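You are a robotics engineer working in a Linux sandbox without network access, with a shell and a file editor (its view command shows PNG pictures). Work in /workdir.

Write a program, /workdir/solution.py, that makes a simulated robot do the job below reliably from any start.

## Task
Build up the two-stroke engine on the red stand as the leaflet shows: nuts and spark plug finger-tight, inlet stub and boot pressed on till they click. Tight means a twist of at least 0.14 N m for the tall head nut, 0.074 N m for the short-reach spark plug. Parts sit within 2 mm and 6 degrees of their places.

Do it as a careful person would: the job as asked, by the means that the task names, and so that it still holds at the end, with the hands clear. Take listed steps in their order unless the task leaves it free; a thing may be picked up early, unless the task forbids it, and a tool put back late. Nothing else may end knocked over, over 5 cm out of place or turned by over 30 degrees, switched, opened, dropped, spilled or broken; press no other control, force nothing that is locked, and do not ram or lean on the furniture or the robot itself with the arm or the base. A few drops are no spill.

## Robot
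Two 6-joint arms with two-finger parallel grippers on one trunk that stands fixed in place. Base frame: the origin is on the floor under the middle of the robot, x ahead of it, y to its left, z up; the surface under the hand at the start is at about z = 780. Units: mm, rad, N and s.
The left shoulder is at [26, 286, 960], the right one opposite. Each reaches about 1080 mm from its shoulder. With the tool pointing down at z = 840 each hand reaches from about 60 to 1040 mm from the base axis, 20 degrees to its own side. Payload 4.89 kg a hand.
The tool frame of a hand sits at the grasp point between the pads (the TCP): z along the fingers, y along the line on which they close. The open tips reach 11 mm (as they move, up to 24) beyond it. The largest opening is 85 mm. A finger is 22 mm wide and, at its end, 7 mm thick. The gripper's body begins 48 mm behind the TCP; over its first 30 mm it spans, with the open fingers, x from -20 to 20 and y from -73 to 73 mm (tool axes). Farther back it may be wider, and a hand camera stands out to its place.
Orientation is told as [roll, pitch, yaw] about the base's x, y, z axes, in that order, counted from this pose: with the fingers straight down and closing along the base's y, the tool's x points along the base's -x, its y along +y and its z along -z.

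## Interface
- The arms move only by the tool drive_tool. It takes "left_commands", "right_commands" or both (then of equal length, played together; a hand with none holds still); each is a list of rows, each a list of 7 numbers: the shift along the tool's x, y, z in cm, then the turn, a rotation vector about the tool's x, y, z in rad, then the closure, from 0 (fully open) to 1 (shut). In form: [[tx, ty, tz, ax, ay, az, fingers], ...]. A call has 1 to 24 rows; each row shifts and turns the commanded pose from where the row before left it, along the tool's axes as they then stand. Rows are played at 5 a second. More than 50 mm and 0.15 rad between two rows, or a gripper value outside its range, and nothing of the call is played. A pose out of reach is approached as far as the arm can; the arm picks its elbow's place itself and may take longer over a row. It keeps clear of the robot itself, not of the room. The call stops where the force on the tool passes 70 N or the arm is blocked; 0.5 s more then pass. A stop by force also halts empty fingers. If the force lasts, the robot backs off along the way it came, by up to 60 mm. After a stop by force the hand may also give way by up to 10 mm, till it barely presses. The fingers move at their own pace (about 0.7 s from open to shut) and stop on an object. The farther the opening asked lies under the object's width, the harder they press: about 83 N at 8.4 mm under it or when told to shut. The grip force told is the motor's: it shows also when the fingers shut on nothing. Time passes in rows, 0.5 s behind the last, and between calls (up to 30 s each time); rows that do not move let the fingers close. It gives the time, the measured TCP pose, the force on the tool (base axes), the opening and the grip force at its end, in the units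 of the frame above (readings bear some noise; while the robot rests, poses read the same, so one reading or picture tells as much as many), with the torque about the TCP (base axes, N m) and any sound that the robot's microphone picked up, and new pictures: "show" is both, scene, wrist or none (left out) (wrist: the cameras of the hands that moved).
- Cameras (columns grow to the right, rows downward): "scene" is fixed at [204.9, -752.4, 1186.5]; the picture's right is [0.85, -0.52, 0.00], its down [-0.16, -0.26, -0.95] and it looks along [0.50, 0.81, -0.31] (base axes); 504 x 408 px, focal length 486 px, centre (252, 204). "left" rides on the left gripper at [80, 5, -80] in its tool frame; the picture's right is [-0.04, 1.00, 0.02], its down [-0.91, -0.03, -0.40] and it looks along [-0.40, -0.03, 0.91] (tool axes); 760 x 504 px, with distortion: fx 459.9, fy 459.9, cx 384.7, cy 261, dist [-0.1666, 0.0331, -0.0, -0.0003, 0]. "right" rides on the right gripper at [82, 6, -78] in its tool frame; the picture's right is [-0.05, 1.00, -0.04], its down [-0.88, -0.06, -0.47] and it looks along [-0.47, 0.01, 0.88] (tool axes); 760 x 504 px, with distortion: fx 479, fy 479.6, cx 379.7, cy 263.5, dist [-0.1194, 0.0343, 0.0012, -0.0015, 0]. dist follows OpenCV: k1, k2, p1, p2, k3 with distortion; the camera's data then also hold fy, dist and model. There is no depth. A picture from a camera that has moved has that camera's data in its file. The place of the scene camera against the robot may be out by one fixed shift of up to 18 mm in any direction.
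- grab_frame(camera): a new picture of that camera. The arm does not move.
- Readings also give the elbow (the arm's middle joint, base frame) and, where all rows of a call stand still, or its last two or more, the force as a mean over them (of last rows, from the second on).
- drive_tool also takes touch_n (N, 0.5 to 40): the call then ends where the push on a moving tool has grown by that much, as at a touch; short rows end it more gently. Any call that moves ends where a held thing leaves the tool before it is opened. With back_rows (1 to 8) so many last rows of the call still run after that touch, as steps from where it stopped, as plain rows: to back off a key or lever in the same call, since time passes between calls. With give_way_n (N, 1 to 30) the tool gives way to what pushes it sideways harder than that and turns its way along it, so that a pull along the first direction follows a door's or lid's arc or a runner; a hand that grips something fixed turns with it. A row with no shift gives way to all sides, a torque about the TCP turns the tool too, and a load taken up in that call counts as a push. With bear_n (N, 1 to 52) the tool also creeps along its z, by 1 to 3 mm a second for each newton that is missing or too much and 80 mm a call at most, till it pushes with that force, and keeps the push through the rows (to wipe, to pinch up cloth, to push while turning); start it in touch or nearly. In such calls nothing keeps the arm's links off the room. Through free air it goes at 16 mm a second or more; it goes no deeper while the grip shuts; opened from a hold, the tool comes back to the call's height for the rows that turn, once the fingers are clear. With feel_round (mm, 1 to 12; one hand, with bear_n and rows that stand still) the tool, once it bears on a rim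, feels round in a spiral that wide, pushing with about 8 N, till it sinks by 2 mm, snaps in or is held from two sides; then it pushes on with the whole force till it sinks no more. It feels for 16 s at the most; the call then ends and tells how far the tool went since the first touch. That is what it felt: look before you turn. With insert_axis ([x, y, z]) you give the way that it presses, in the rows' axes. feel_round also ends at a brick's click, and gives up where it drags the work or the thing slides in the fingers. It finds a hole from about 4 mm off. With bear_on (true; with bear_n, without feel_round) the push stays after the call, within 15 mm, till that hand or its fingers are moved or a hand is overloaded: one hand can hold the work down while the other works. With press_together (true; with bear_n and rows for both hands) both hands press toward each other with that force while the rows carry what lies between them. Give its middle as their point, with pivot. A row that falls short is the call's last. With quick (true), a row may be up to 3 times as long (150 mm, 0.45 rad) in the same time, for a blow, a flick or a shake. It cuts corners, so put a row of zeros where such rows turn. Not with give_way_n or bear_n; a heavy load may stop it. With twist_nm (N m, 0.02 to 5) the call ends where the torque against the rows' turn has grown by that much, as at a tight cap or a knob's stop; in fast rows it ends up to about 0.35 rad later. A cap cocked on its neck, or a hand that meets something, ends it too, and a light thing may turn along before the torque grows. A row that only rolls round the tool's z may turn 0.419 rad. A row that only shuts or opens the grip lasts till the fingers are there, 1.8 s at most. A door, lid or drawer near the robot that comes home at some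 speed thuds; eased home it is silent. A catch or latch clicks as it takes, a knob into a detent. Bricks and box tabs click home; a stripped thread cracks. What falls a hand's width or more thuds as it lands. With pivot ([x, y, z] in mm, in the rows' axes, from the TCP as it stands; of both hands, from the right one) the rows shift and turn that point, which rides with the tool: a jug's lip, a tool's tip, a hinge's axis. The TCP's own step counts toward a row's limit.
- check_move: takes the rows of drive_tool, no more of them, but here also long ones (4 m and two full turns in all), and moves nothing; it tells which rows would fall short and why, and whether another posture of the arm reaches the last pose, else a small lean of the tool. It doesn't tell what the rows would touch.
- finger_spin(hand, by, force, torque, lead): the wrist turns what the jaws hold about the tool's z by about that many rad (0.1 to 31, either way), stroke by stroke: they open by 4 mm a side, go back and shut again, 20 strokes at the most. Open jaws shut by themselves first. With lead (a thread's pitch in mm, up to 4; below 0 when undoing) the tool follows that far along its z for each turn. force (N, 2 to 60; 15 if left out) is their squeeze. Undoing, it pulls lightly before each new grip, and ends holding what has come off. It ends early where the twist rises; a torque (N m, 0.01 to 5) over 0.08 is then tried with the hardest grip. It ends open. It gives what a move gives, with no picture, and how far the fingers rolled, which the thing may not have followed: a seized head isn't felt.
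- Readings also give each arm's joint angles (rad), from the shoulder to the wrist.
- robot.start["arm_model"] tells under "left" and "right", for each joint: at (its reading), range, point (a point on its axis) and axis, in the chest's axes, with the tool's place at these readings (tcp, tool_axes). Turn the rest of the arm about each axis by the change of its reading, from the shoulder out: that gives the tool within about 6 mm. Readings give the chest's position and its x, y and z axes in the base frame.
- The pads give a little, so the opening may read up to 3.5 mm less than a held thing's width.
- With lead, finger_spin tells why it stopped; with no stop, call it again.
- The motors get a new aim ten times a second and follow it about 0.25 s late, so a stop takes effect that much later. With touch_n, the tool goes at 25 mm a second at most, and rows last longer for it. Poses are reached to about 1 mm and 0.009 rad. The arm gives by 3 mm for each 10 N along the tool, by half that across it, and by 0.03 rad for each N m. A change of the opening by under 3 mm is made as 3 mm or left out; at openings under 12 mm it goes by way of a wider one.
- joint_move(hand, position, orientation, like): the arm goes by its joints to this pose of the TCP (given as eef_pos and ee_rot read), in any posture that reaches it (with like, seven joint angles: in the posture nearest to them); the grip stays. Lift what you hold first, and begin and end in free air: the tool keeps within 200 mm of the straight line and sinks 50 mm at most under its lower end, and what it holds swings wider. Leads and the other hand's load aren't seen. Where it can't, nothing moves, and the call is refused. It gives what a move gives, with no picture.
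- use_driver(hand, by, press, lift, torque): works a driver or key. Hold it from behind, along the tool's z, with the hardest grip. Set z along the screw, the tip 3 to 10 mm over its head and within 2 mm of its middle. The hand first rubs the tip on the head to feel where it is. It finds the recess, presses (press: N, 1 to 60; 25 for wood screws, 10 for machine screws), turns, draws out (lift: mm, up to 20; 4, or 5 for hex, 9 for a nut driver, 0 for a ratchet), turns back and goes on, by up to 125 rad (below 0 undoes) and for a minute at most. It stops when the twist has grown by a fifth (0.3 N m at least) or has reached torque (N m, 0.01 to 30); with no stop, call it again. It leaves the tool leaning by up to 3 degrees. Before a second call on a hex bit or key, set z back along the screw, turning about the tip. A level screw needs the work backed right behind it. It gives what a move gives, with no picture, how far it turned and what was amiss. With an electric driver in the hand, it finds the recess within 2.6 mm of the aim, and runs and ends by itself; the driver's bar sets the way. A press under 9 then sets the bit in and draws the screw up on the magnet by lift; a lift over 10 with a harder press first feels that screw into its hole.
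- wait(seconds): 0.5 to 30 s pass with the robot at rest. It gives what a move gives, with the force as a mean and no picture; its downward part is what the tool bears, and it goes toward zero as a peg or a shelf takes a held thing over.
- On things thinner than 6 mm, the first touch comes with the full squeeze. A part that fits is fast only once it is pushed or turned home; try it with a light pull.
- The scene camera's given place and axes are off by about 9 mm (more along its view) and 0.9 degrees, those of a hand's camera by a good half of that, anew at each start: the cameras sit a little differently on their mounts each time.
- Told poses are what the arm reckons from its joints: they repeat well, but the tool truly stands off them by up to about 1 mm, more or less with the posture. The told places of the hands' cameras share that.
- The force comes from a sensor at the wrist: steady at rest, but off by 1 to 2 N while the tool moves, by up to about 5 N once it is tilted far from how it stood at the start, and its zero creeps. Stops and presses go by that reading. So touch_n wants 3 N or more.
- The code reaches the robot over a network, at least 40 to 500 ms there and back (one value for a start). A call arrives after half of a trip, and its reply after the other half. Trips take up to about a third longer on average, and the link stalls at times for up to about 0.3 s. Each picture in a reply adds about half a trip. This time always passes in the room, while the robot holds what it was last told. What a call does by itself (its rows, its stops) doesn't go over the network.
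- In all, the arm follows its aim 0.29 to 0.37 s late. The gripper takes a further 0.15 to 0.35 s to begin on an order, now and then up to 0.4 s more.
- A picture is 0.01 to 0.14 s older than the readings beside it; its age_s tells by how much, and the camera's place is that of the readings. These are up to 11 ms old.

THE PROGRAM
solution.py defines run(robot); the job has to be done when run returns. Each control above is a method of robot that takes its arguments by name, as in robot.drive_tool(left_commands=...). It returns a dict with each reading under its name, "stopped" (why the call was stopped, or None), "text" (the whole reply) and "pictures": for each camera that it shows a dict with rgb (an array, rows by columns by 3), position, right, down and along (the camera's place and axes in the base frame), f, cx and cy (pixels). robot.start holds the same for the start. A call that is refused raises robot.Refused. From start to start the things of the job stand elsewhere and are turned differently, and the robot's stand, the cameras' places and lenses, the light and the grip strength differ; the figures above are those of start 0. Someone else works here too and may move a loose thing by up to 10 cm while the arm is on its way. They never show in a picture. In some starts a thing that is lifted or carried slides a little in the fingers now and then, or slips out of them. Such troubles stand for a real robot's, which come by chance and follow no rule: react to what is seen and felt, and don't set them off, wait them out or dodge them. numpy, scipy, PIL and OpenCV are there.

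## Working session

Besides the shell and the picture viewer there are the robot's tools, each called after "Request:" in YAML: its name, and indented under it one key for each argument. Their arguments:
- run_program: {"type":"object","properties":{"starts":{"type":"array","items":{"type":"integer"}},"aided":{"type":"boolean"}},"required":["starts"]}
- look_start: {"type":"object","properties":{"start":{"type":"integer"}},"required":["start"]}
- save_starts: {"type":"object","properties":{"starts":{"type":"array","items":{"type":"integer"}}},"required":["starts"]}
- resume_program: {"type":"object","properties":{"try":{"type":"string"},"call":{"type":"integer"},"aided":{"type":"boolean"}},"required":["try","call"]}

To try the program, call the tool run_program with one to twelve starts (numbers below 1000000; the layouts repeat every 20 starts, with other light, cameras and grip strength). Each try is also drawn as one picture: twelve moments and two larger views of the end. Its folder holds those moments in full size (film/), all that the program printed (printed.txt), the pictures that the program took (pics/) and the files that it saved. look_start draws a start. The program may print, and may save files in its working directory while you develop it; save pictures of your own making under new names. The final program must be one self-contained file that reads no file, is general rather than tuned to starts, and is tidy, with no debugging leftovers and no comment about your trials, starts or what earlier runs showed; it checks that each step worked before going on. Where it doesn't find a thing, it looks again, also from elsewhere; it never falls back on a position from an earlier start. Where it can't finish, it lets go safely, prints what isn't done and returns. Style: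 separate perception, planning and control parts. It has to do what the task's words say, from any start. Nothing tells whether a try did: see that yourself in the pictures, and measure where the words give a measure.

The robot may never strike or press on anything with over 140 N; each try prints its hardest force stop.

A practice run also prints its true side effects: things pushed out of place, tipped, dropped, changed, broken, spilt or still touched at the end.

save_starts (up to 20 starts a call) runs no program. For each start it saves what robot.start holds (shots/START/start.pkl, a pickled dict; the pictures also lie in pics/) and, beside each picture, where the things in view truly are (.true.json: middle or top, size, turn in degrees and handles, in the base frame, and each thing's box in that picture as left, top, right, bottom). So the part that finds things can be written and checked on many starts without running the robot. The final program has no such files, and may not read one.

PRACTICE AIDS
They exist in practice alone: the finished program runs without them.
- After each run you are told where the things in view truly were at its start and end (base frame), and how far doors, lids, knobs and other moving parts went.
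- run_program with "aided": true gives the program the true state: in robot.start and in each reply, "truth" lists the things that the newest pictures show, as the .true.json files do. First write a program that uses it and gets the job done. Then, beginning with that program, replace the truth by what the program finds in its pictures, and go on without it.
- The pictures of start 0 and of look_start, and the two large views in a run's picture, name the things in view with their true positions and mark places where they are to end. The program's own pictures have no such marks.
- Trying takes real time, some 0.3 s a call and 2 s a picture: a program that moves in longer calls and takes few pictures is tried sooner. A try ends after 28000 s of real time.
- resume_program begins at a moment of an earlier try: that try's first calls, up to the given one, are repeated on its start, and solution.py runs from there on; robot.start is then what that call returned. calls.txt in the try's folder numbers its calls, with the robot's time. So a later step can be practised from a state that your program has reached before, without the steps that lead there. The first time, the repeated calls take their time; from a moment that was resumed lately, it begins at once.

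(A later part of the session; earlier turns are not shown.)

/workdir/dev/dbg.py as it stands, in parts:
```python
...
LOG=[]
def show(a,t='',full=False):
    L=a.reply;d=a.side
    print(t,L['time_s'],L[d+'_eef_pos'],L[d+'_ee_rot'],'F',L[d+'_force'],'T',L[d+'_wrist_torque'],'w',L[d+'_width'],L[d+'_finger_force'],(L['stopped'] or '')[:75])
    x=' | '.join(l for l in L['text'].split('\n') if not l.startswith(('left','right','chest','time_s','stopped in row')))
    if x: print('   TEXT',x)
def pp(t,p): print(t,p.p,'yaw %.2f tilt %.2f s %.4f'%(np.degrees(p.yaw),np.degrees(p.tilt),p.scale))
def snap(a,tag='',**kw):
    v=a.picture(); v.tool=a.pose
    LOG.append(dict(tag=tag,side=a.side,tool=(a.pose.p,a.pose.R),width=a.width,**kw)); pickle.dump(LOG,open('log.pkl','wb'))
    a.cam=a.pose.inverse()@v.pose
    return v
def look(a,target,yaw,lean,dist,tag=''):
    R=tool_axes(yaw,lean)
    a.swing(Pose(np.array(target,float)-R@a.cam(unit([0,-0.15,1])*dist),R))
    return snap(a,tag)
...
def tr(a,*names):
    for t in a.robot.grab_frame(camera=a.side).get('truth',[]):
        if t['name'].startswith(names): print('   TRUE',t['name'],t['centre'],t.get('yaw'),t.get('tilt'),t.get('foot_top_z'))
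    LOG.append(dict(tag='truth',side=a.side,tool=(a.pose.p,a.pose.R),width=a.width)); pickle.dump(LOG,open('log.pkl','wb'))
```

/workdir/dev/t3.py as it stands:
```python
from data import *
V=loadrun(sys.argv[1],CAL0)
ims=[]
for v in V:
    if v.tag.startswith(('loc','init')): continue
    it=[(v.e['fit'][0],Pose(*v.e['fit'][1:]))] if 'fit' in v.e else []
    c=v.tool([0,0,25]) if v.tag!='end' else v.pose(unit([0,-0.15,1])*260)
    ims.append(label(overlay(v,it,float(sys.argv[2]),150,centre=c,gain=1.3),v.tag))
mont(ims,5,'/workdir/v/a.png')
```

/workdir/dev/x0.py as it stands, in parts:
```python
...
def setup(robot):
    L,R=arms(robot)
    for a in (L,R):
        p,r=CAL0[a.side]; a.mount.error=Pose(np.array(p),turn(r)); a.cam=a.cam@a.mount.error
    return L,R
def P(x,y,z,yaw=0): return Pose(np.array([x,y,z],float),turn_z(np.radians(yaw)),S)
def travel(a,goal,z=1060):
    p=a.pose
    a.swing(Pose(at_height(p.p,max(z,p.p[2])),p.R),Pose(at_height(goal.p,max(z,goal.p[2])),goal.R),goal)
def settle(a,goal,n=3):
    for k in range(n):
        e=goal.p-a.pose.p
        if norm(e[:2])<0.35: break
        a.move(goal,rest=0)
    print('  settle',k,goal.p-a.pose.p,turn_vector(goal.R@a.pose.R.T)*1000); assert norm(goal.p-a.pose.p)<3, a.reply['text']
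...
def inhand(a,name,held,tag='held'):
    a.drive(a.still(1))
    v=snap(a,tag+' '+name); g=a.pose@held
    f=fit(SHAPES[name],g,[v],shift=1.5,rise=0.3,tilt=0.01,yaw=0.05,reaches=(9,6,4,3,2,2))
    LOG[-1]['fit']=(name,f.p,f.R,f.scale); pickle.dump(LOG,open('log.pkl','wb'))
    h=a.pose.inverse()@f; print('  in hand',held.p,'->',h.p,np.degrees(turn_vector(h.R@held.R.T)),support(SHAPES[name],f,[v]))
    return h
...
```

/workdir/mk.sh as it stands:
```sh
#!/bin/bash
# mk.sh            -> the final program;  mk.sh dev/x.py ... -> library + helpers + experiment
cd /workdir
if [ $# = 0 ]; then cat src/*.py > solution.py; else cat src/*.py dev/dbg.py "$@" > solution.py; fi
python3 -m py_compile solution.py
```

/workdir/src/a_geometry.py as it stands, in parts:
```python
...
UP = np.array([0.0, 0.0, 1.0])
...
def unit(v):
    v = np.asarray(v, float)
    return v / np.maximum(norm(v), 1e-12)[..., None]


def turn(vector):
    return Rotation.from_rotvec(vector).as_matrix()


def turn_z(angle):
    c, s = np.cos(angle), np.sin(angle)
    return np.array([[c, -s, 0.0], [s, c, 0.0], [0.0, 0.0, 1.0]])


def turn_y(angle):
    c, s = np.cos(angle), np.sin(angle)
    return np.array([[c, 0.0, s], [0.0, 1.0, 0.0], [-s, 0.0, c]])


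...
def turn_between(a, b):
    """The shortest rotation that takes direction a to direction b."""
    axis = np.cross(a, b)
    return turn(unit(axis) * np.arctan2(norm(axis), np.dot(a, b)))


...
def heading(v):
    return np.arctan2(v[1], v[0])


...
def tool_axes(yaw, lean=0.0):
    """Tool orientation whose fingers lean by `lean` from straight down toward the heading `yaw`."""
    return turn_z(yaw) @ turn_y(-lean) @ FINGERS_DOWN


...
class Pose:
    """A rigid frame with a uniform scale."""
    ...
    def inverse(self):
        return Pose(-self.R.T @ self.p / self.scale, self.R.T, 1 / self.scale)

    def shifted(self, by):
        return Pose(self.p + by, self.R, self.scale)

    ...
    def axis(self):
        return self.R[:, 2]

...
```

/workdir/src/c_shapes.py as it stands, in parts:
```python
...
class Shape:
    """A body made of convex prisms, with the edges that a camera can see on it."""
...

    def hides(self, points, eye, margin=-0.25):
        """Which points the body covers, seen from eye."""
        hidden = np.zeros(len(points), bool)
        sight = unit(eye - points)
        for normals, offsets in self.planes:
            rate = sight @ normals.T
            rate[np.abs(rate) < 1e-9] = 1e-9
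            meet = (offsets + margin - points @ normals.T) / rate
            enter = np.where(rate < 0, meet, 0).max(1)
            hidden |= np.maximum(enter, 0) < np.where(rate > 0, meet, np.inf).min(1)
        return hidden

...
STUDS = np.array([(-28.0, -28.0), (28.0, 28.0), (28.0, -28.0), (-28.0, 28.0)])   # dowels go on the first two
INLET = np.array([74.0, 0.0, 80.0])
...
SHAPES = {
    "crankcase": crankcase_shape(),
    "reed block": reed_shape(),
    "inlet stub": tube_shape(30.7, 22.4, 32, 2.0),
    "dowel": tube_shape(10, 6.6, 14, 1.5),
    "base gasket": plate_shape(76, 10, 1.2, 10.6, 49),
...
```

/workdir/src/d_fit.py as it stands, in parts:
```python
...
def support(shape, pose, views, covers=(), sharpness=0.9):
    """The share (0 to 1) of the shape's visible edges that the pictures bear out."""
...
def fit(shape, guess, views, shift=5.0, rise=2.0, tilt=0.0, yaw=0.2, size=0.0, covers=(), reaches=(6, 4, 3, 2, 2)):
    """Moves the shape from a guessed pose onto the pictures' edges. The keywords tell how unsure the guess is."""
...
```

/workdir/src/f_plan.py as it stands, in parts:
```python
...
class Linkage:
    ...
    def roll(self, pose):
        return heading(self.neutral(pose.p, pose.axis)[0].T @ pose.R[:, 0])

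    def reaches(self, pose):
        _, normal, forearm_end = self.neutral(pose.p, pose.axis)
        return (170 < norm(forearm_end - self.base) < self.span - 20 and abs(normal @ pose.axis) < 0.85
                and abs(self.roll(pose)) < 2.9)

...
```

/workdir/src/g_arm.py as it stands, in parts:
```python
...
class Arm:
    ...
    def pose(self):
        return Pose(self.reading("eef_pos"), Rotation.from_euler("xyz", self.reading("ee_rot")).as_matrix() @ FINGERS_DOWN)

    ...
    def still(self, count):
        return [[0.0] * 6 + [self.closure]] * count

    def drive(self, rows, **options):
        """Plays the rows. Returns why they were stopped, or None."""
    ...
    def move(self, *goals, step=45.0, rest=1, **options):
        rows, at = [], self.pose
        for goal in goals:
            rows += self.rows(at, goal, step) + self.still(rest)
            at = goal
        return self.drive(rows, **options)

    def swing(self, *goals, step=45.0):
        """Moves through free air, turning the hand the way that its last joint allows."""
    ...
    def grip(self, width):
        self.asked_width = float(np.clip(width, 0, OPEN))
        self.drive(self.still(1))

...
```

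```bash
cd /workdir && head -58 runs/011_start0/printed.txt | sed 's/the force on the tool changed.*//' | cut -c1-230; cd dev; python3 t3.py 011_start0 1.2
```

```text
located barrel [687.96 199.39 790.05] yaw 114.32 tilt 0.65 s 0.9450
   support 0.761307010256683
  settle 2 [-0.2   0.09 -0.22] [3.32 4.79 0.22]
down 248.3 [661.3, 188.1, 866.3] [0.0, -0.002, 1.993] F [0.0, -0.2, 0.6] T [0.01, 0.01, -0.03] w 35.9 0.1 
grip 249.8 [661.6, 188.1, 866.7] [-0.002, -0.002, 1.993] F [0.9, 0.2, 1.1] T [0.0, -0.1, -0.03] w 23.1 71.9 
up 252.9 [661.2, 187.5, 1119.2] [0.003, -0.001, 1.995] F [0.1, 0.4, -2.5] T [-0.08, 0.08, -0.03] w 23.1 71.0 
  in hand [  0.66 -28.52  76.7 ] -> [  0.14 -28.1   76.65] [ 0.11  0.22 -0.61] 0.4875440101065629
  settle 0 [-0.21  0.23  0.48] [-2.87 -3.01  1.9 ]
  in hand [  0.14 -28.1   76.65] -> [  0.3  -28.07  76.6 ] [ 0.19 -0.01  0.13] 0.5431621261424393
touch 266.3 [665.0, 36.3, 1020.8] [-0.012, -0.009, -1.445] F [0.1, -0.7, -1.6] T [0.09, -0.04, -0.02] w 23.1 71.1 
  off seat [-0.21 -0.69 85.81]
slide 270.2 [665.3, 36.3, 965.9] [-0.005, -0.007, -1.445] F [0.1, -0.2, -2.2] T [0.03, -0.05, -0.04] w 23.1 69.8 stopped in row 17 (left hand): 
  off seat [ 0.6  -0.47 30.71]
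feel 279.0 [668.4, 37.9, 933.0] [-0.007, -0.009, -1.436] F [1.9, 0.7, -0.1] T [0.05, -0.19, -0.1] w 23.1 70.0 stopped in row 3 (left hand): it sank and bears again, or is held from two 
   TEXT the left tool went since the first touch: [3.2, 1.1, 0.0]
  off seat [ 3.6   0.7  -2.13]
slide 280.1 [668.4, 37.9, 933.0] [-0.007, -0.009, -1.436] F [3.8, 0.3, -0.7] T [0.06, -0.33, -0.1] w 23.1 70.1 
  off seat [ 3.6   0.7  -2.13]
open 281.8 [668.3, 37.9, 933.0] [-0.005, -0.008, -1.438] F [-0.4, -0.1, 0.0] T [0.0, -0.05, -0.02] w 30.4 0.1 
   TRUE green base gasket [640.0, 35.0, 867.0] -83.0 0 [867.0, 868.0]
   TRUE finned cylinder barrel [634.0, 34.0, 893.0] -83.0 0 [856.0, 930.0]
located head gasket [491.87 322.86 804.94] yaw -73.70 tilt 0.22 s 0.9450
   support 0.7955867676526377
  settle 2 [-0.05  0.46  0.53] [ 1.95 -6.72  3.5 ]
down 301.4 [492.1, 322.8, 818.7] [-0.003, -0.007, 0.283] F [-0.3, -0.3, 0.3] T [0.04, -0.04, -0.01] w 85.3 0.1 
grip 302.7 [492.1, 322.8, 818.6] [-0.003, -0.007, 0.283] F [0.1, -0.3, 0.3] T [0.03, 0.01, 0.0] w 72.0 18.4 
up 305.9 [492.3, 322.3, 1059.5] [-0.003, -0.007, 0.283] F [-0.5, -0.2, -0.8] T [0.03, -0.07, -0.04] w 72.0 17.7 
  in hand [ 0.3   0.16 13.66] -> [ 0.77 -0.09 13.28] [ 0.06 -0.76 -0.09] 0.7428653964897907
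  settle 2 [ 0.28 -0.29  0.33] [ 4.38 -3.77 -2.59]
  in hand [ 0.77 -0.09 13.28] -> [ 0.92 -0.25 13.15] [-0.23 -0.03  0.43] 0.6402186636994547
touch 317.2 [637.1, 33.2, 973.9] [-0.007, 0.007, 0.14] F [-0.3, -0.1, 0.7] T [0.0, -0.04, -0.03] w 71.5 18.0 stopped in row 5 (left hand): 
  off seat [-0.35 -0.25 27.38]
feel 323.3 [640.4, 33.7, 946.1] [0.002, 0.003, 0.127] F [-0.8, -0.4, 1.6] T [0.08, -0.15, -0.02] w 71.5 18.1 stopped in row 3 (left hand): it sank and bears again, or is held from two 
   TEXT the left tool went since the first touch: [3.0, 0.6, -27.4]
  off seat [ 2.98  0.38 -0.43]
slide 324.4 [640.4, 33.7, 946.1] [0.0, 0.005, 0.127] F [-0.9, -0.9, 0.8] T [0.07, -0.11, -0.03] w 71.5 17.9 
  off seat [ 2.96  0.35 -0.43]
located head [609.39 331.57 800.94] yaw 20.14 tilt 0.36 s 0.9450
   support 0.5284034827204905
  settle 2 [-0.66 -0.18 -0.32] [-1.53 -1.63 -2.43]
down 342.8 [598.9, 358.4, 836.9] [0.002, 0.001, 0.354] F [-0.5, -0.8, 0.8] T [0.1, -0.08, -0.02] w 32.0 0.1 
grip 345.1 [598.9, 358.4, 837.0] [-0.005, -0.004, 0.347] F [-0.6, -0.4, 0.7] T [0.06, -0.1, -0.01] w 22.1 81.4 
up 347.9 [599.0, 358.3, 1059.9] [-0.004, -0.004, 0.347] F [0.3, -0.4, -1.5] T [0.07, 0.06, -0.04] w 22.1 81.0 
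  in hand [ -0.6  -28.62  36.2 ] -> [ -1.17 -29.1   36.22] [-0.39 -0.12  0.76] 0.3299272942918477
  settle 1 [-0.11  0.1  -0.8 ] [ 2.54 -3.46  0.5 ]
  in hand [ -1.17 -29.1   36.22] -> [ -1.34 -29.27  35.8 ] [ 0.77 -0.59 -0.11] 0.40790680221910985
touch 360.9 [665.6, 38.6, 996.5] [-0.016, -0.009, -1.422] F [-0.2, -0.9, 1.4] T [0.14, -0.06, -0.01] w 21.6 80.9 stopped in row 6 (left hand): 
  off seat [-0.16 -0.44 27.05]
feel 365.9 [668.2, 38.2, 968.3] [-0.01, 0.0, -1.447] F [-0.6, -0.1, 1.2] T [0.03, -0.08, -0.03] w 21.6 81.1 stopped in row 3 (left hand): it sank and bears again, or is held from two 
   TEXT the left tool went since the first touch: [2.4, -0.3, -28.2]
  off seat [ 2.47  0.24 -1.34]
slide 367.1 [668.2, 38.2, 968.2] [-0.009, -0.002, -1.447] F [-0.4, -0.1, 2.9] T [-0.03, -0.04, -0.04] w 21.6 81.7 
  off seat [ 2.51  0.17 -1.47]
open 368.4 [668.2, 38.4, 966.0] [-0.009, -0.002, -1.447] F [-0.4, -0.4, 0.0] T [0.03, -0.06, -0.01] w 28.9 0.0 
   TRUE copper head gasket [640.0, 35.0, 931.0] -83.0 0 [930.0, 931.0]
   TRUE cylinder head [640.0, 35.0, 943.0] 97.0 0 [931.0, 954.0]
located washer [ 538.06 -140.28  796.03] yaw -0.00 tilt 0.00 s 0.9450
   support 0.8090849165498506
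```

View /workdir/v/a.png

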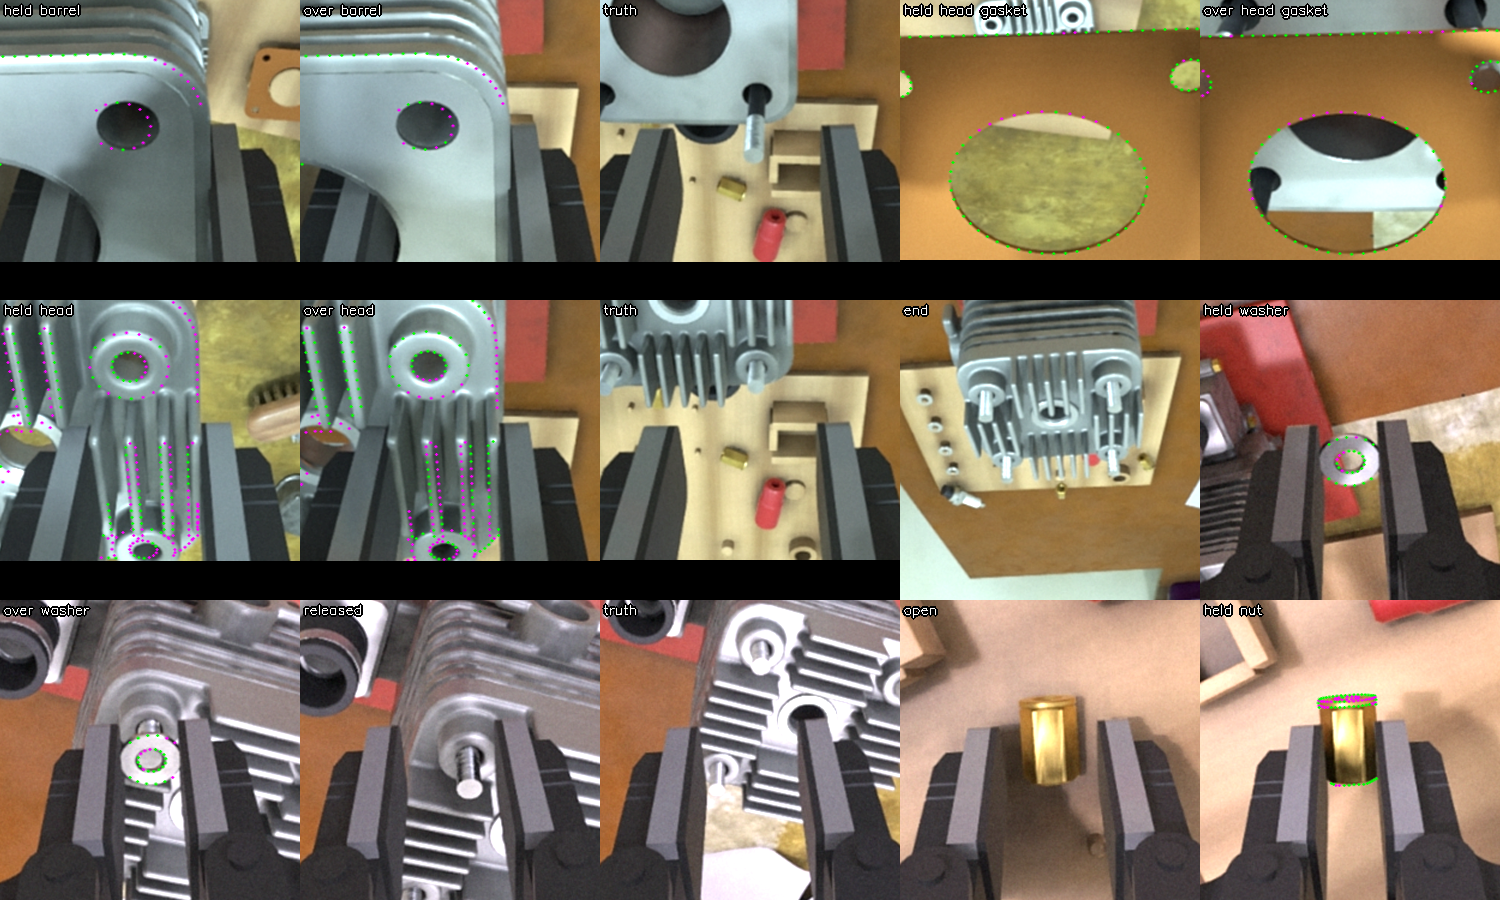

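```bash
cd /workdir
python3 - <<'E'
p='src/c_shapes.py'; s=open(p).read()
s=s.replace('''    def hides(self''','''    def join(self, other, frame=Pose(np.zeros(3))):
        """Adds another shape of the same scale."""
        for normals, offsets in other.planes:
            self.planes.append((normals @ frame.R.T, offsets + normals @ frame.R.T @ frame.p))
        edges = other.edges @ frame.R.T
        edges[:, 0] += frame.p
        self.edges, self.sharp = np.concatenate([self.edges, edges]), np.r_[self.sharp, other.sharp]
        self.skin = np.vstack([self.skin, frame(other.skin)])
        return self

    def hides(self''')
open(p,'w').write(s)
E
cat >> dev/x0.py <<'E'
def built():
    return Shape().join(SHAPES['crankcase']).join(SHAPES['reed block'],Pose(INLET-[0,0,25.])).join(SHAPES['inlet stub'],Pose(INLET+[0,0,4.])).join(SHAPES['barrel'],Pose(UP*80.2)).join(SHAPES['head'],Pose(UP*160))
def refit(a,g,views=((0.3,-0.7),(0.9,0.3))):
    c=g([0,0,170]); R=tool_axes(*views[0]); travel(a,Pose(c-R@a.cam(unit([0,-0.15,1])*240),R))
    V=[look(a,c,y,l,240,'loc eng') for y,l in views]; B=built()
    f=fit(B,g,V,rise=0.5); pp('engine',f); print(support(B,f,V)); return f
E
cat > dev/x2.py <<'E'
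def run(robot):
    L,R=setup(robot); R.asked_width=7
    held=Pose(np.array([12.124,-0.125,28.729]),turn([0.00317,-2.0209,0.00145]),S)
    E=refit(R,P(640,35,780,-83))
    seat=Pose(E([*STUDS[2],190]),turn_z(0.45),S)
    if (seat@held.inverse()).axis[0]<0: seat.R=turn_z(0.45+np.pi)
    goal=seat.shifted(UP*4)@held.inverse(); print(goal.axis,R.linkage.reaches(goal))
    travel(R,goal.shifted(UP*30)); R.move(goal,step=8); settle(R,goal); show(R,'over'); print(R.reply['right_joint angles'])
    held=inhand(R,'nut',held,'over'); snap(L,'end')
    h=lambda:print('  off tip',(R.pose@held).p-seat.p)
    R.move(R.pose.shifted(-UP*12),step=1,touch_n=3,rest=0); show(R,'touch'); h(); snap(R,'touch'); snap(L,'end'); tr(R,'tall')
    if (R.pose@held).p[2]-seat.p[2]>-1.5:
        R.drive(R.still(3),bear_n=6,feel_round=2,insert_axis=(R.pose.R.T@-UP).tolist()); show(R,'feel'); h(); snap(L,'end');tr(R,'tall')
    R.grip(22); show(R,'open'); tr(R,'tall'); snap(L,'end')
    R.move(R.pose.shifted(-R.pose.axis*40+UP*10),step=10); tr(R,'tall')
    top=Pose(E([*STUDS[2],190+9])+UP*24.2,tool_axes(0.45))
    travel(R,top.shifted(UP*25)); settle(R,top.shifted(UP*25)); tr(R,'tall'); R.move(top,step=3,touch_n=4); settle(R,top); show(R,'around'); snap(R,'around')
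    for k in range(6):
        R.reply=robot.finger_spin(hand='right',by=6.3 if k==0 else 31,force=15,torque=0.25,lead=1.0); show(R,'spin'); tr(L,'tall'); print(R.reply['right_joint angles'])
        if R.reply['stopped']: print(R.reply['stopped']); break
E
./mk.sh dev/x0.py dev/x2.py; tail -1 runs/011_start0/calls.txt
```

```text
283 444.8 s grab_frame
```

Request:
resume_program:
  try: "011_start0"
  call: 283
  aided: true

```text
start 0: the program ran to its end; ended at 679 s after 41 calls; force stops 0; side effects: the hand isn't clear of te nut4; picture: runs/012_start0/film.png
truly, at the start (base frame, mm): reed valve block middle [718.0, -296.0, 807.0], turned 49.0 degrees; green base gasket middle [505.0, 196.0, 805.0], turned -84.0 degrees; finned cylinder barrel middle [694.0, 203.0, 827.0], turned 115.0 degrees; copper head gasket middle [492.0, 323.0, 805.0], turned -73.0 degrees; cylinder head middle [610.0, 332.0, 812.0], turned -160.0 degrees; hollow dowel middle [523.0, -208.0, 795.0], turned -127.0 degrees; head washer middle [541.0, -138.0, 798.0], turned 108.0 degrees; hollow dowel middle [731.0, -113.0, 795.0], turned -176.0 degrees; head washer middle [544.0, -180.0, 798.0], turned 67.0 degrees; head washer middle [547.0, -222.0, 798.0], turned 98.0 degrees; head washer middle [549.0, -262.0, 798.0], turned 91.0 degrees; rubber inlet stub middle [614.0, -338.0, 795.0], turned 27.0 degrees; tall head nut middle [668.0, -314.0, 794.0], turned -6.0 degrees; tall head nut middle [607.0, -119.0, 795.0], turned -170.0 degrees; tall head nut middle [754.0, -249.0, 795.0], turned -152.0 degrees; tall head nut middle [665.0, -173.0, 795.0], turned -114.0 degrees
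truly, at the end (base frame, mm): 
engine [639.51  35.2  779.9 ] yaw -82.56 tilt 0.00 s 0.9450
0.5233010310004733
[ 0.81  0.39 -0.44] True
  settle 2 [-0.31  0.02 -0.54] [3.73 5.55 5.72]
over 461.8 [598.4, -3.3, 987.4] [-0.019, -1.124, 0.463] F [-0.4, 1.1, 1.3] T [-0.19, 0.07, -0.17] w 13.3 47.5 
[0.469, 0.492, 0.0, 2.094, 3.712, 1.597, 0.003]
  in hand [12.12 -0.12 28.73] -> [11.69  0.01 29.94] [-0.02 -0.01 -0.01] 0.5595395155875311
touch 465.2 [597.7, -3.2, 980.9] [-0.018, -1.124, 0.461] F [-1.1, 1.5, 1.7] T [-0.22, 0.17, -0.15] w 13.3 47.9 stopped in row 9 (right hand): the force on the tool changed by as much as 
  off tip [ 0.89  0.55 -2.02]
open 466.8 [597.9, -3.3, 981.3] [-0.019, -1.124, 0.463] F [-0.3, 0.8, 1.7] T [-0.21, 0.13, -0.14] w 21.6 0.0 
  settle 2 [ 0.2  -0.46  0.15] [-1.86 -5.34 -1.99]
  settle 2 [ 0.4  -0.56 -0.15] [1.84 3.1  6.  ]
around 481.2 [616.3, 6.1, 992.3] [-0.003, -0.002, 0.444] F [-0.6, -0.5, 0.5] T [0.07, -0.1, 0.02] w 21.6 0.0 
spin 511.6 [616.5, 6.2, 991.1] [-0.013, -0.003, 0.433] F [-0.3, -0.6, 0.2] T [0.08, -0.04, 0.02] w 19.5 0.1 
   TEXT fingers rolled: 6.301 | strokes: 4
[0.466, 0.511, 0.0, 1.311, 1.827, 1.583, 0.033]
spin 579.8 [616.9, 6.2, 988.4] [0.0, -0.009, -2.173] F [-0.7, -0.7, 0.1] T [0.1, -0.1, 0.0] w 19.5 0.0 
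   TEXT fingers rolled: 18.326 | strokes: 7
[0.463, 0.518, 0.0, 1.304, 1.815, 1.576, 2.635]
spin 644.6 [617.0, 6.3, 986.5] [-0.002, -0.004, -2.163] F [-0.6, -0.5, 0.5] T [0.09, -0.08, 0.01] w 19.2 0.0 
   TEXT fingers rolled: 15.708 | strokes: 6
[0.461, 0.518, 0.0, 1.312, 1.826, 1.571, 2.625]
spin 679.0 [616.8, 6.3, 986.2] [-0.007, 0.009, 0.831] F [-0.5, -0.4, -0.1] T [0.05, -0.07, 0.02] w 19.2 0.0 the twist at the wrist rose to the torque asked for
   TEXT fingers rolled: 3.159 | strokes: 4 | stopped: the twist at the wrist rose to the torque asked for
[0.464, 0.52, 0.0, 1.311, 1.824, 1.581, -0.365]
the twist at the wrist rose to the torque asked for
```

```bash
cd /workdir/dev; sed -i "s/if v.tag!='end' else v.pose(unit(\[0,-0.15,1\])\*260)/if v.tag!='end' and v.side!=(sys.argv+[''])[3] else v.pose(unit([0,-0.15,1])*260)/" t3.py; python3 t3.py 012_start0 1.7 left
```

```text
(no output)
```

View /workdir/v/a.png

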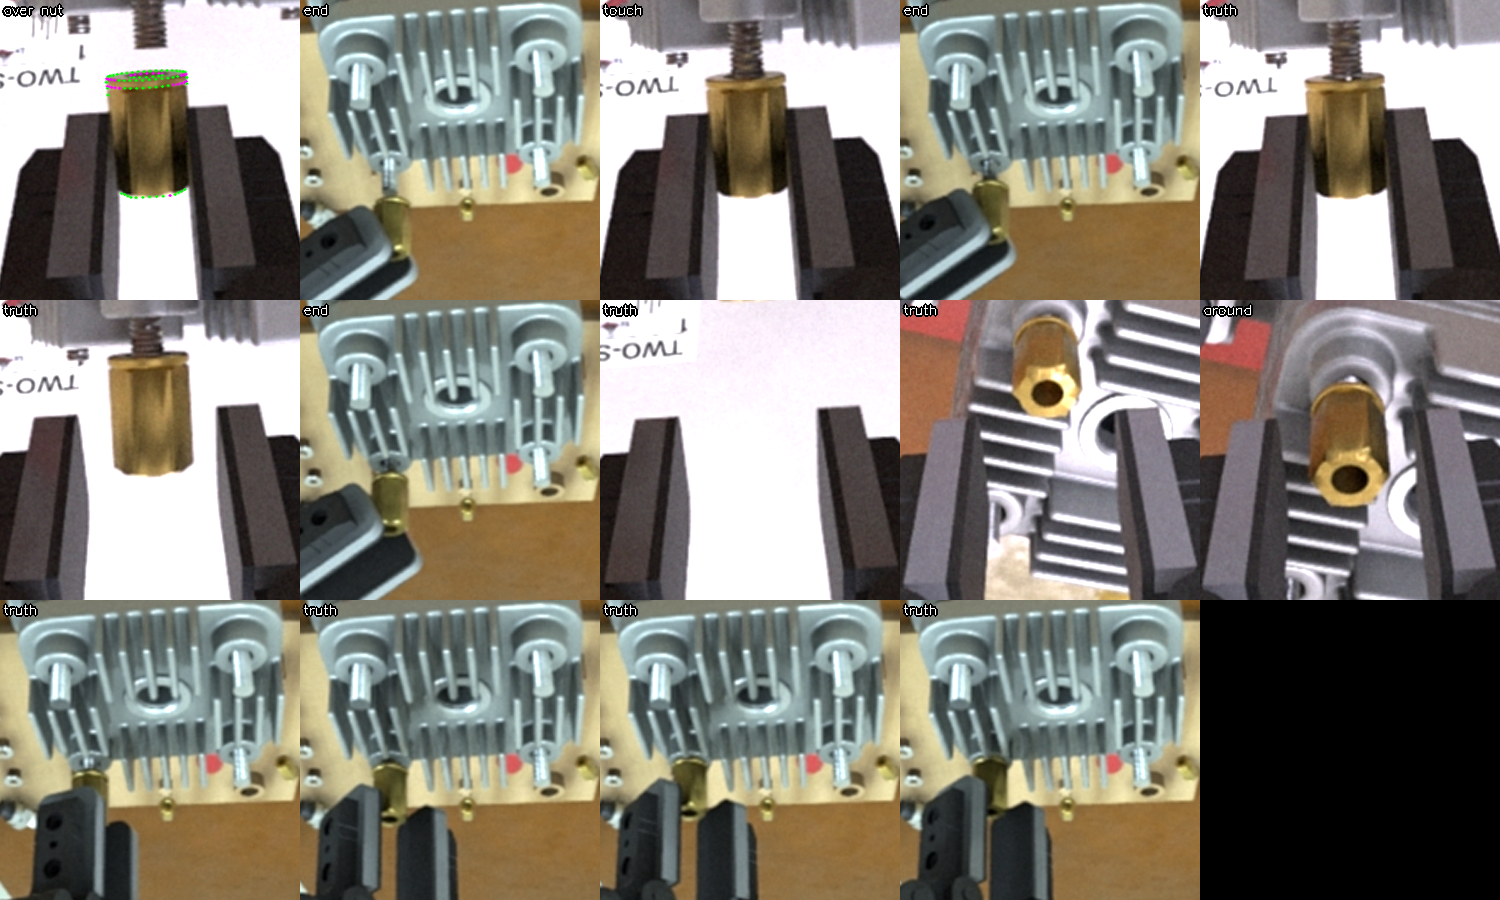

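```bash
cd /workdir
cat >> dev/x0.py <<'E'
def lying(R,name,c,mid,tilts=(90,)):
    travel(R,Pose(c+UP*200,tool_axes(0)))
    V=[look(R,c,0,l,200,'loc '+name) for l in (-0.75,0.0)]
    sh=SHAPES[name]; C=[]
    for a in np.arange(0,6.28,0.3):
      for t in tilts:
        A=turn_z(a)@turn_y(np.radians(t)); g=Pose(c-A@[0,0,mid*S],A,S)
        f=fit(sh,g,V,shift=4,rise=2,yaw=0.3,tilt=0.1,reaches=(12,9,6,4,3,2,2)); C.append((support(sh,f,V),f))
    C.sort(key=lambda c:-c[0])
    for s,f in C[:4]: print(round(s,2),f.p,f.axis)
    f=C[0][1]; LOG[-1]['fit']=(name,f.p,f.R,f.scale); LOG[-2]['fit']=LOG[-1]['fit']
    return f
def picklying(R,name,f,at,deep,w,squeeze,lean=-0.5):
    A=tool_axes(heading(f.axis),lean); goal=Pose(f([0,0,at])-A@[0,0,24.2-deep],A); print('reach',R.linkage.reaches(goal),R.linkage.roll(goal))
    R.asked_width=w+10; R.swing(goal.shifted(UP*60)); R.move(goal.shifted(UP*12),step=15); settle(R,goal.shifted(UP*12)); R.move(goal,step=3,touch_n=5); show(R,'down')
    R.grip(w-squeeze); show(R,'grip'); held=R.pose.inverse()@f
    R.move(R.pose.shifted(UP*60),step=20); show(R,'up'); return inhand(R,name,held)
def upright(held,foot,yaw):
    A=turn_between(held.axis,UP); A=turn_z(yaw-heading(A[:,2]))@A
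    return Pose(foot-A@held.p,A)
E
cat > dev/x2.py <<'E'
def run(robot):
    L,R=setup(robot); R.move(R.pose.shifted(UP*70),step=20)
    E=refit(R,P(640,35,780,-83))
    f=lying(R,'spark plug',np.array([553,-324,798.]),30,(90,105))
    held=picklying(R,'spark plug',f,42,5,12.3,7)
    foot=E([0,0,171.2]); goal=upright(held,foot+UP*4,0.15)
    travel(R,goal.shifted(UP*40),1090); R.move(goal,step=8); settle(R,goal); show(R,'over'); snap(R,'over'); snap(L,'end')
    h=lambda:print('  off',(R.pose@held).p-foot)
    R.move(R.pose.shifted(-UP*14),step=1,touch_n=3,rest=0); show(R,'touch'); h(); snap(R,'touch')
    if (R.pose@held).p[2]-foot[2]>-1.5:
        R.drive(R.still(3),bear_n=6,feel_round=2,insert_axis=(R.pose.R.T@-UP).tolist()); show(R,'feel'); h(); snap(L,'end')
    R.grip(20); show(R,'open'); tr(R,'short'); snap(L,'end')
    R.move(R.pose.shifted(-R.pose.axis*40+UP*10),step=10)
    top=Pose(E([0,0,167+38])+UP*24.2,tool_axes(0.45))
    travel(R,top.shifted(UP*40),1090); settle(R,top.shifted(UP*40)); R.move(top,step=4,touch_n=4); settle(R,top); show(R,'around'); snap(R,'around')
    for k in range(6):
        R.reply=robot.finger_spin(hand='right',by=31,force=15,torque=0.15,lead=1.25); show(R,'spin')
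        if R.reply['stopped']: break
    snap(L,'end'); R.move(R.pose.shifted(UP*70),step=20); tr(R,'short','tall')
    E=refit(R,E)
    f=lying(R,'boot',np.array([693,-216,798.]),21)
    held=picklying(R,'boot',f,30,4,18,6,-0.4)
    foot=E([0,0,160.9+61]); goal=upright(held,foot+UP*4,0.45)
    travel(R,goal.shifted(UP*20),1110); R.move(goal,step=8); settle(R,goal); show(R,'over'); snap(R,'over')
    R.move(R.pose.shifted(-UP*45),step=2,touch_n=3,rest=0); show(R,'touch'); h(); snap(R,'touch')
    R.grip(30); show(R,'open'); snap(R,'open'); snap(L,'end')
    R.move(R.pose.shifted(-R.pose.axis*40+UP*10),step=10); R.asked_width=0
    top=Pose(E([0,0,160.9+61+35])+UP*23.8,tool_axes(0.45))
    travel(R,top,1110); settle(R,top)
    R.move(R.pose.shifted(-UP*40),step=2,touch_n=3,rest=0); show(R,'touch')
    for n in (5,15,30,50): R.drive(R.still(6),bear_n=n); show(R,'bear %d'%n)
    snap(L,'end'); R.move(R.pose.shifted(UP*70),step=20); tr(R,'short','tall','spark')
    E=refit(R,E); R.swing(Pose(np.array([500,-350,1150.]),tool_axes(0))); L.swing(Pose(np.array([500,350,1150.]),tool_axes(0)))
E
./mk.sh dev/x0.py dev/x2.py; tail -1 runs/012_start0/calls.txt
```

```text
324 679.0 s grab_frame
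```

Request:
resume_program:
  try: "012_start0"
  call: 324
  aided: true

```text
start 0: the program ran to its end; ended at 823 s after 89 calls; force stops 0; side effects: none; picture: runs/013_start0/film.png
truly, at the start (base frame, mm): reed valve block middle [718.0, -296.0, 807.0], turned 49.0 degrees; green base gasket middle [505.0, 196.0, 805.0], turned -84.0 degrees; finned cylinder barrel middle [694.0, 203.0, 827.0], turned 115.0 degrees; copper head gasket middle [492.0, 323.0, 805.0], turned -73.0 degrees; cylinder head middle [610.0, 332.0, 812.0], turned -160.0 degrees; hollow dowel middle [523.0, -208.0, 795.0], turned -127.0 degrees; head washer middle [541.0, -138.0, 798.0], turned 108.0 degrees; hollow dowel middle [731.0, -113.0, 795.0], turned -176.0 degrees; head washer middle [544.0, -180.0, 798.0], turned 67.0 degrees; head washer middle [547.0, -222.0, 798.0], turned 98.0 degrees; head washer middle [549.0, -262.0, 798.0], turned 91.0 degrees; rubber inlet stub middle [614.0, -338.0, 795.0], turned 27.0 degrees; tall head nut middle [668.0, -314.0, 794.0], turned -6.0 degrees; tall head nut middle [607.0, -119.0, 795.0], turned -170.0 degrees; tall head nut middle [754.0, -249.0, 795.0], turned -152.0 degrees; tall head nut middle [665.0, -173.0, 795.0], turned -114.0 degrees
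truly, at the end (base frame, mm): 
  ]
around 733.6 [640.1, 35.8, 997.5] [-0.003, -0.002, 0.455] F [-0.7, 0.0, 0.0] T [0.0, -0.09, 0.02] w 20.0 0.0 
spin 749.2 [638.3, 35.4, 997.3] [0.026, 0.014, -1.087] F [-1.6, -1.0, -0.1] T [0.08, -0.15, 0.14] w 17.7 0.0 the twist at the wrist rose to the torque asked for
   TEXT fingers rolled: 1.361 | strokes: 3 | stopped: the twist at the wrist rose to the torque asked for
engine [639.01  35.17 780.01] yaw -82.50 tilt 0.00 s 0.9450
0.5165553127046902
0.77 [ 690.78 -237.2   798.7 ] [ 0.09  1.   -0.  ]
0.77 [ 690.75 -237.2   798.72] [ 0.1  1.  -0. ]
0.76 [ 690.75 -237.18  798.65] [0.1 1.  0. ]
0.46 [ 693.03 -196.58  796.93] [-0.02 -1.    0.07]
reach True -1.1852025787595148
  settle 0 [0.27 0.16 0.06] [-2.16 -1.65  0.97]
down 774.9 [694.8, -201.8, 819.6] [-0.004, 0.402, 1.473] F [-0.3, -0.8, 1.7] T [0.13, 0.0, 0.02] w 27.6 0.1 stopped in row 5 (right hand): the force on the tool changed by as much as 
grip 776.4 [694.7, -201.4, 820.7] [-0.004, 0.402, 1.473] F [0.1, -0.3, 2.5] T [0.07, -0.02, 0.03] w 14.0 14.1 
up 777.9 [694.7, -201.8, 879.9] [-0.004, 0.402, 1.473] F [0.2, -0.5, 0.3] T [0.09, 0.01, -0.01] w 14.0 13.6 
  in hand [24.53  0.54 34.33] -> [23.91  2.46 34.08] [-0.47 -0.06  1.1 ] 0.3937345191328912
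  settle 0 [-0.05 -0.29 -0.33] [-1.4   0.34 -0.75]
over 787.3 [620.1, 24.1, 1029.4] [-0.044, -1.17, 0.499] F [-0.7, 1.2, 1.6] T [-0.23, 0.11, -0.21] w 17.9 41.4 
touch 789.2 [619.4, 24.3, 1021.4] [-0.041, -1.169, 0.497] F [-0.7, 1.8, 2.4] T [-0.17, 0.15, -0.12] w 18.5 42.8 stopped in row 7 (right hand): the force on the tool changed by as much as 
  off [-0.71  0.59 -3.66]
open 790.6 [620.4, 23.9, 1021.3] [-0.041, -1.169, 0.497] F [-0.8, 0.9, 1.4] T [-0.18, 0.06, -0.18] w 29.9 0.1 
  settle 2 [-0.09  0.17 -0.92] [1.8  0.87 5.  ]
touch 801.7 [638.6, 35.2, 1036.4] [-0.002, 0.0, 0.445] F [-0.6, -0.6, 1.4] T [0.11, -0.1, 0.03] w 0.0 66.0 stopped in row 8 (right hand): the force on the tool changed by as much as 
bear 5 803.6 [638.6, 35.2, 1036.3] [-0.002, -0.002, 0.445] F [-0.6, -0.9, 6.8] T [0.1, -0.04, 0.03] w 0.0 73.1 
bear 15 805.5 [638.9, 35.4, 1036.2] [0.004, -0.002, 0.445] F [-1.3, -1.7, 14.1] T [0.04, -0.06, 0.03] w 0.0 72.7 
bear 30 807.5 [638.6, 35.1, 1035.9] [0.005, -0.011, 0.445] F [-1.8, -1.8, 31.0] T [0.04, 0.02, 0.04] w 0.0 72.2 
bear 50 809.4 [638.3, 35.2, 1034.9] [0.004, -0.012, 0.445] F [-4.8, -4.1, 49.6] T [-0.14, 0.17, 0.04] w 0.0 72.3 
   TEXT heard: snap
engine [639.25  34.99 779.29] yaw -82.49 tilt 0.00 s 0.9450
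0.5225428915130185
```

```bash
cd /workdir && head -22 runs/013_start0/printed.txt | sed 's/the force on the tool changed.*//' | cut -c1-230; cd dev; sed -i "s/if v.tag.startswith(('loc','init')): continue/if v.tag.startswith(('init')) or v.tag.startswith('loc') and 'fit' not in v.e and v not in V[-2:]: continue/; s/if v.tag!='end' and/if v.tag[:3] not in('end','loc') and/" t3.py; python3 t3.py 013_start0 1.2 left
```

```text
engine [639.89  35.53 779.9 ] yaw -82.72 tilt 0.00 s 0.9450
0.5558340699534244
0.49 [ 530.94 -305.01  797.33] [ 0.74 -0.67  0.01]
0.49 [ 530.94 -305.01  797.39] [ 0.74 -0.67  0.01]
0.49 [ 530.95 -304.98  797.47] [ 0.74 -0.67  0.  ]
0.49 [ 530.93 -305.01  797.34] [ 0.74 -0.67  0.01]
reach True 0.4633349516312916
  settle 2 [-0.42 -0.03  0.15] [-0.58  4.58  1.03]
down 704.3 [566.9, -337.5, 814.5] [0.004, 0.497, -0.738] F [-1.3, -0.8, 0.3] T [0.09, -0.13, -0.15] w 22.4 0.1 
grip 705.8 [567.3, -337.6, 814.8] [-0.005, 0.503, -0.744] F [-1.4, -0.3, 1.1] T [0.07, -0.12, -0.14] w 11.2 43.3 
up 707.4 [566.7, -337.4, 874.5] [-0.005, 0.501, -0.744] F [-1.0, -0.9, -0.8] T [0.14, -0.07, -0.16] w 11.2 43.0 
  in hand [34.36 -0.45 38.85] -> [34.1  -0.68 38.78] [ 0.19 -0.14 -0.31] 0.4539355443558934
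  settle 2 [ 0.27  0.02 -0.54] [-2.17 -5.19 -3.98]
over 719.7 [622.8, 33.3, 995.0] [0.024, -1.051, 0.128] F [0.4, 0.5, 1.4] T [-0.13, 0.16, -0.05] w 11.2 43.4 
touch 722.3 [623.1, 33.3, 987.8] [0.024, -1.054, 0.128] F [1.0, 0.7, 1.8] T [-0.11, 0.06, -0.06] w 11.2 43.0 stopped in row 10 (right hand): 
  off [-0.09  0.17 -2.69]
open 723.6 [623.1, 33.3, 987.8] [0.024, -1.052, 0.127] F [-0.3, 0.7, 2.2] T [-0.15, 0.18, -0.08] w 20.0 0.0 
  settle 1 [-0.11 -0.07  0.03] [-1.8  -0.87  2.  ]
  settle 0 [-0.21 -0.27  0.33] [ 1.82  3.11 -5.  ]
around 733.6 [640.1, 35.8, 997.5] [-0.003, -0.002, 0.455] F [-0.7, 0.0, 0.0] T [0.0, -0.09, 0.02] w 20.0 0.0 
spin 749.2 [638.3, 35.4, 997.3] [0.026, 0.014, -1.087] F [-1.6, -1.0, -0.1] T [0.08, -0.15, 0.14] w 17.7 0.0 the twist at the wrist rose to the torque asked for
   TEXT fingers rolled: 1.361 | strokes: 3 | stopped: the twist at the wrist rose to the torque asked for
```

View /workdir/v/a.png

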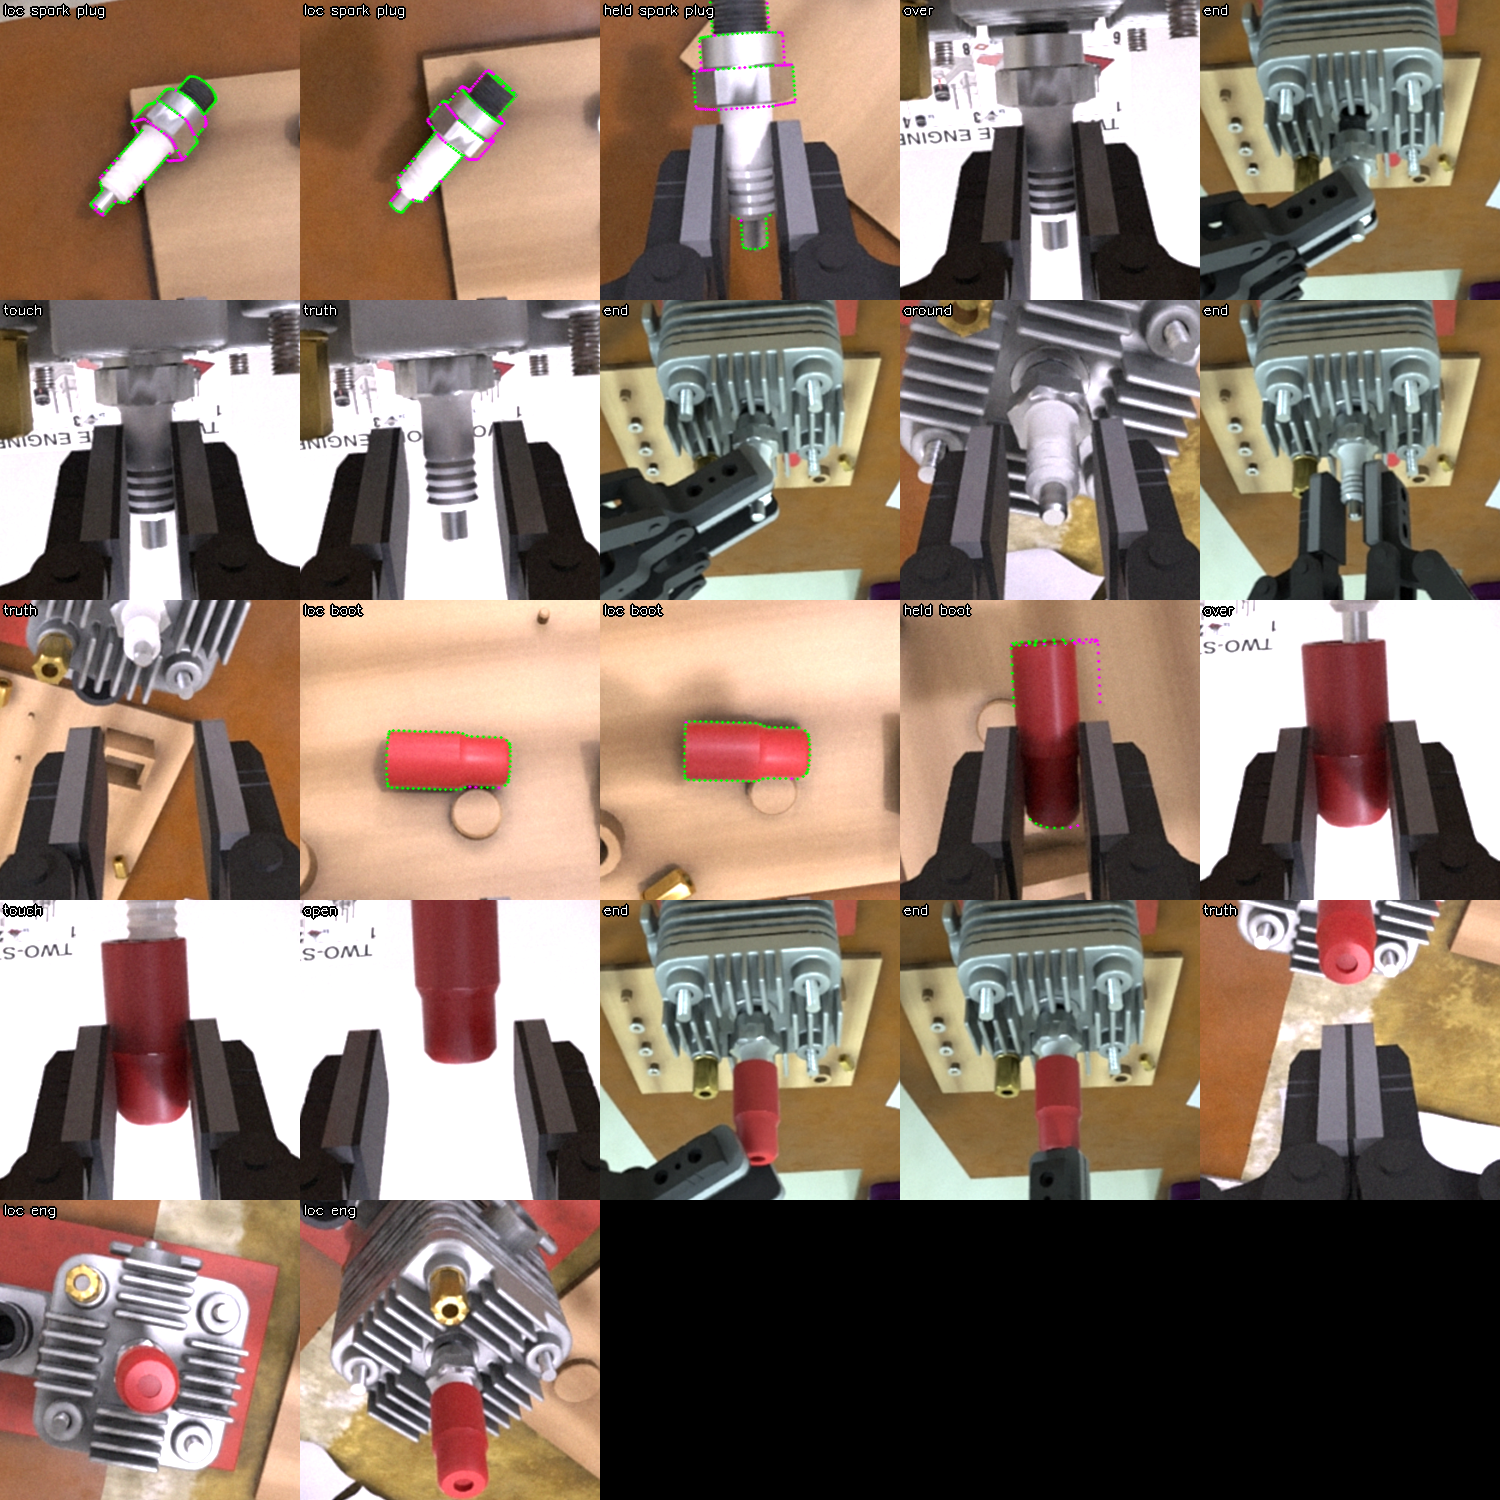

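```bash
cd /workdir
grep -n " 73[0-9]\.[0-9] s" runs/013_start0/calls.txt
cat > dev/x2.py <<'E'
def run(robot):
    L,R=setup(robot); E=P(639.9,35.5,780,-82.7)
    look(L,E([0,0,185]),-0.66,0.7,200,'end')
    R.grip(8); show(R,'grip'); snap(L,'end')
    roll=lambda a,n,dz=0:[[0,0,dz/n/10,0,0,a/n,R.closure]]*n
    R.drive(R.still(5),bear_n=4); show(R,'bear'); snap(L,'end')
    for k in range(3): R.drive(roll(-0.8,4)+R.still(2),twist_nm=0.15); show(R,'back')
    snap(L,'end')
    for k in range(6): R.drive(roll(0.8,4,0.16)+R.still(2),twist_nm=0.15); show(R,'fwd')
    snap(L,'end')
    for k in range(3):
        R.reply=robot.finger_spin(hand='right',by=31,force=15,torque=0.15,lead=1.25); show(R,'spin'); snap(L,'end')
        if R.reply['stopped']: break
E
./mk.sh dev/x0.py dev/x2.py
```

```text
361:361 730.7 s drive_tool
362:362 733.6 s drive_tool
363:363 733.7 s grab_frame
```

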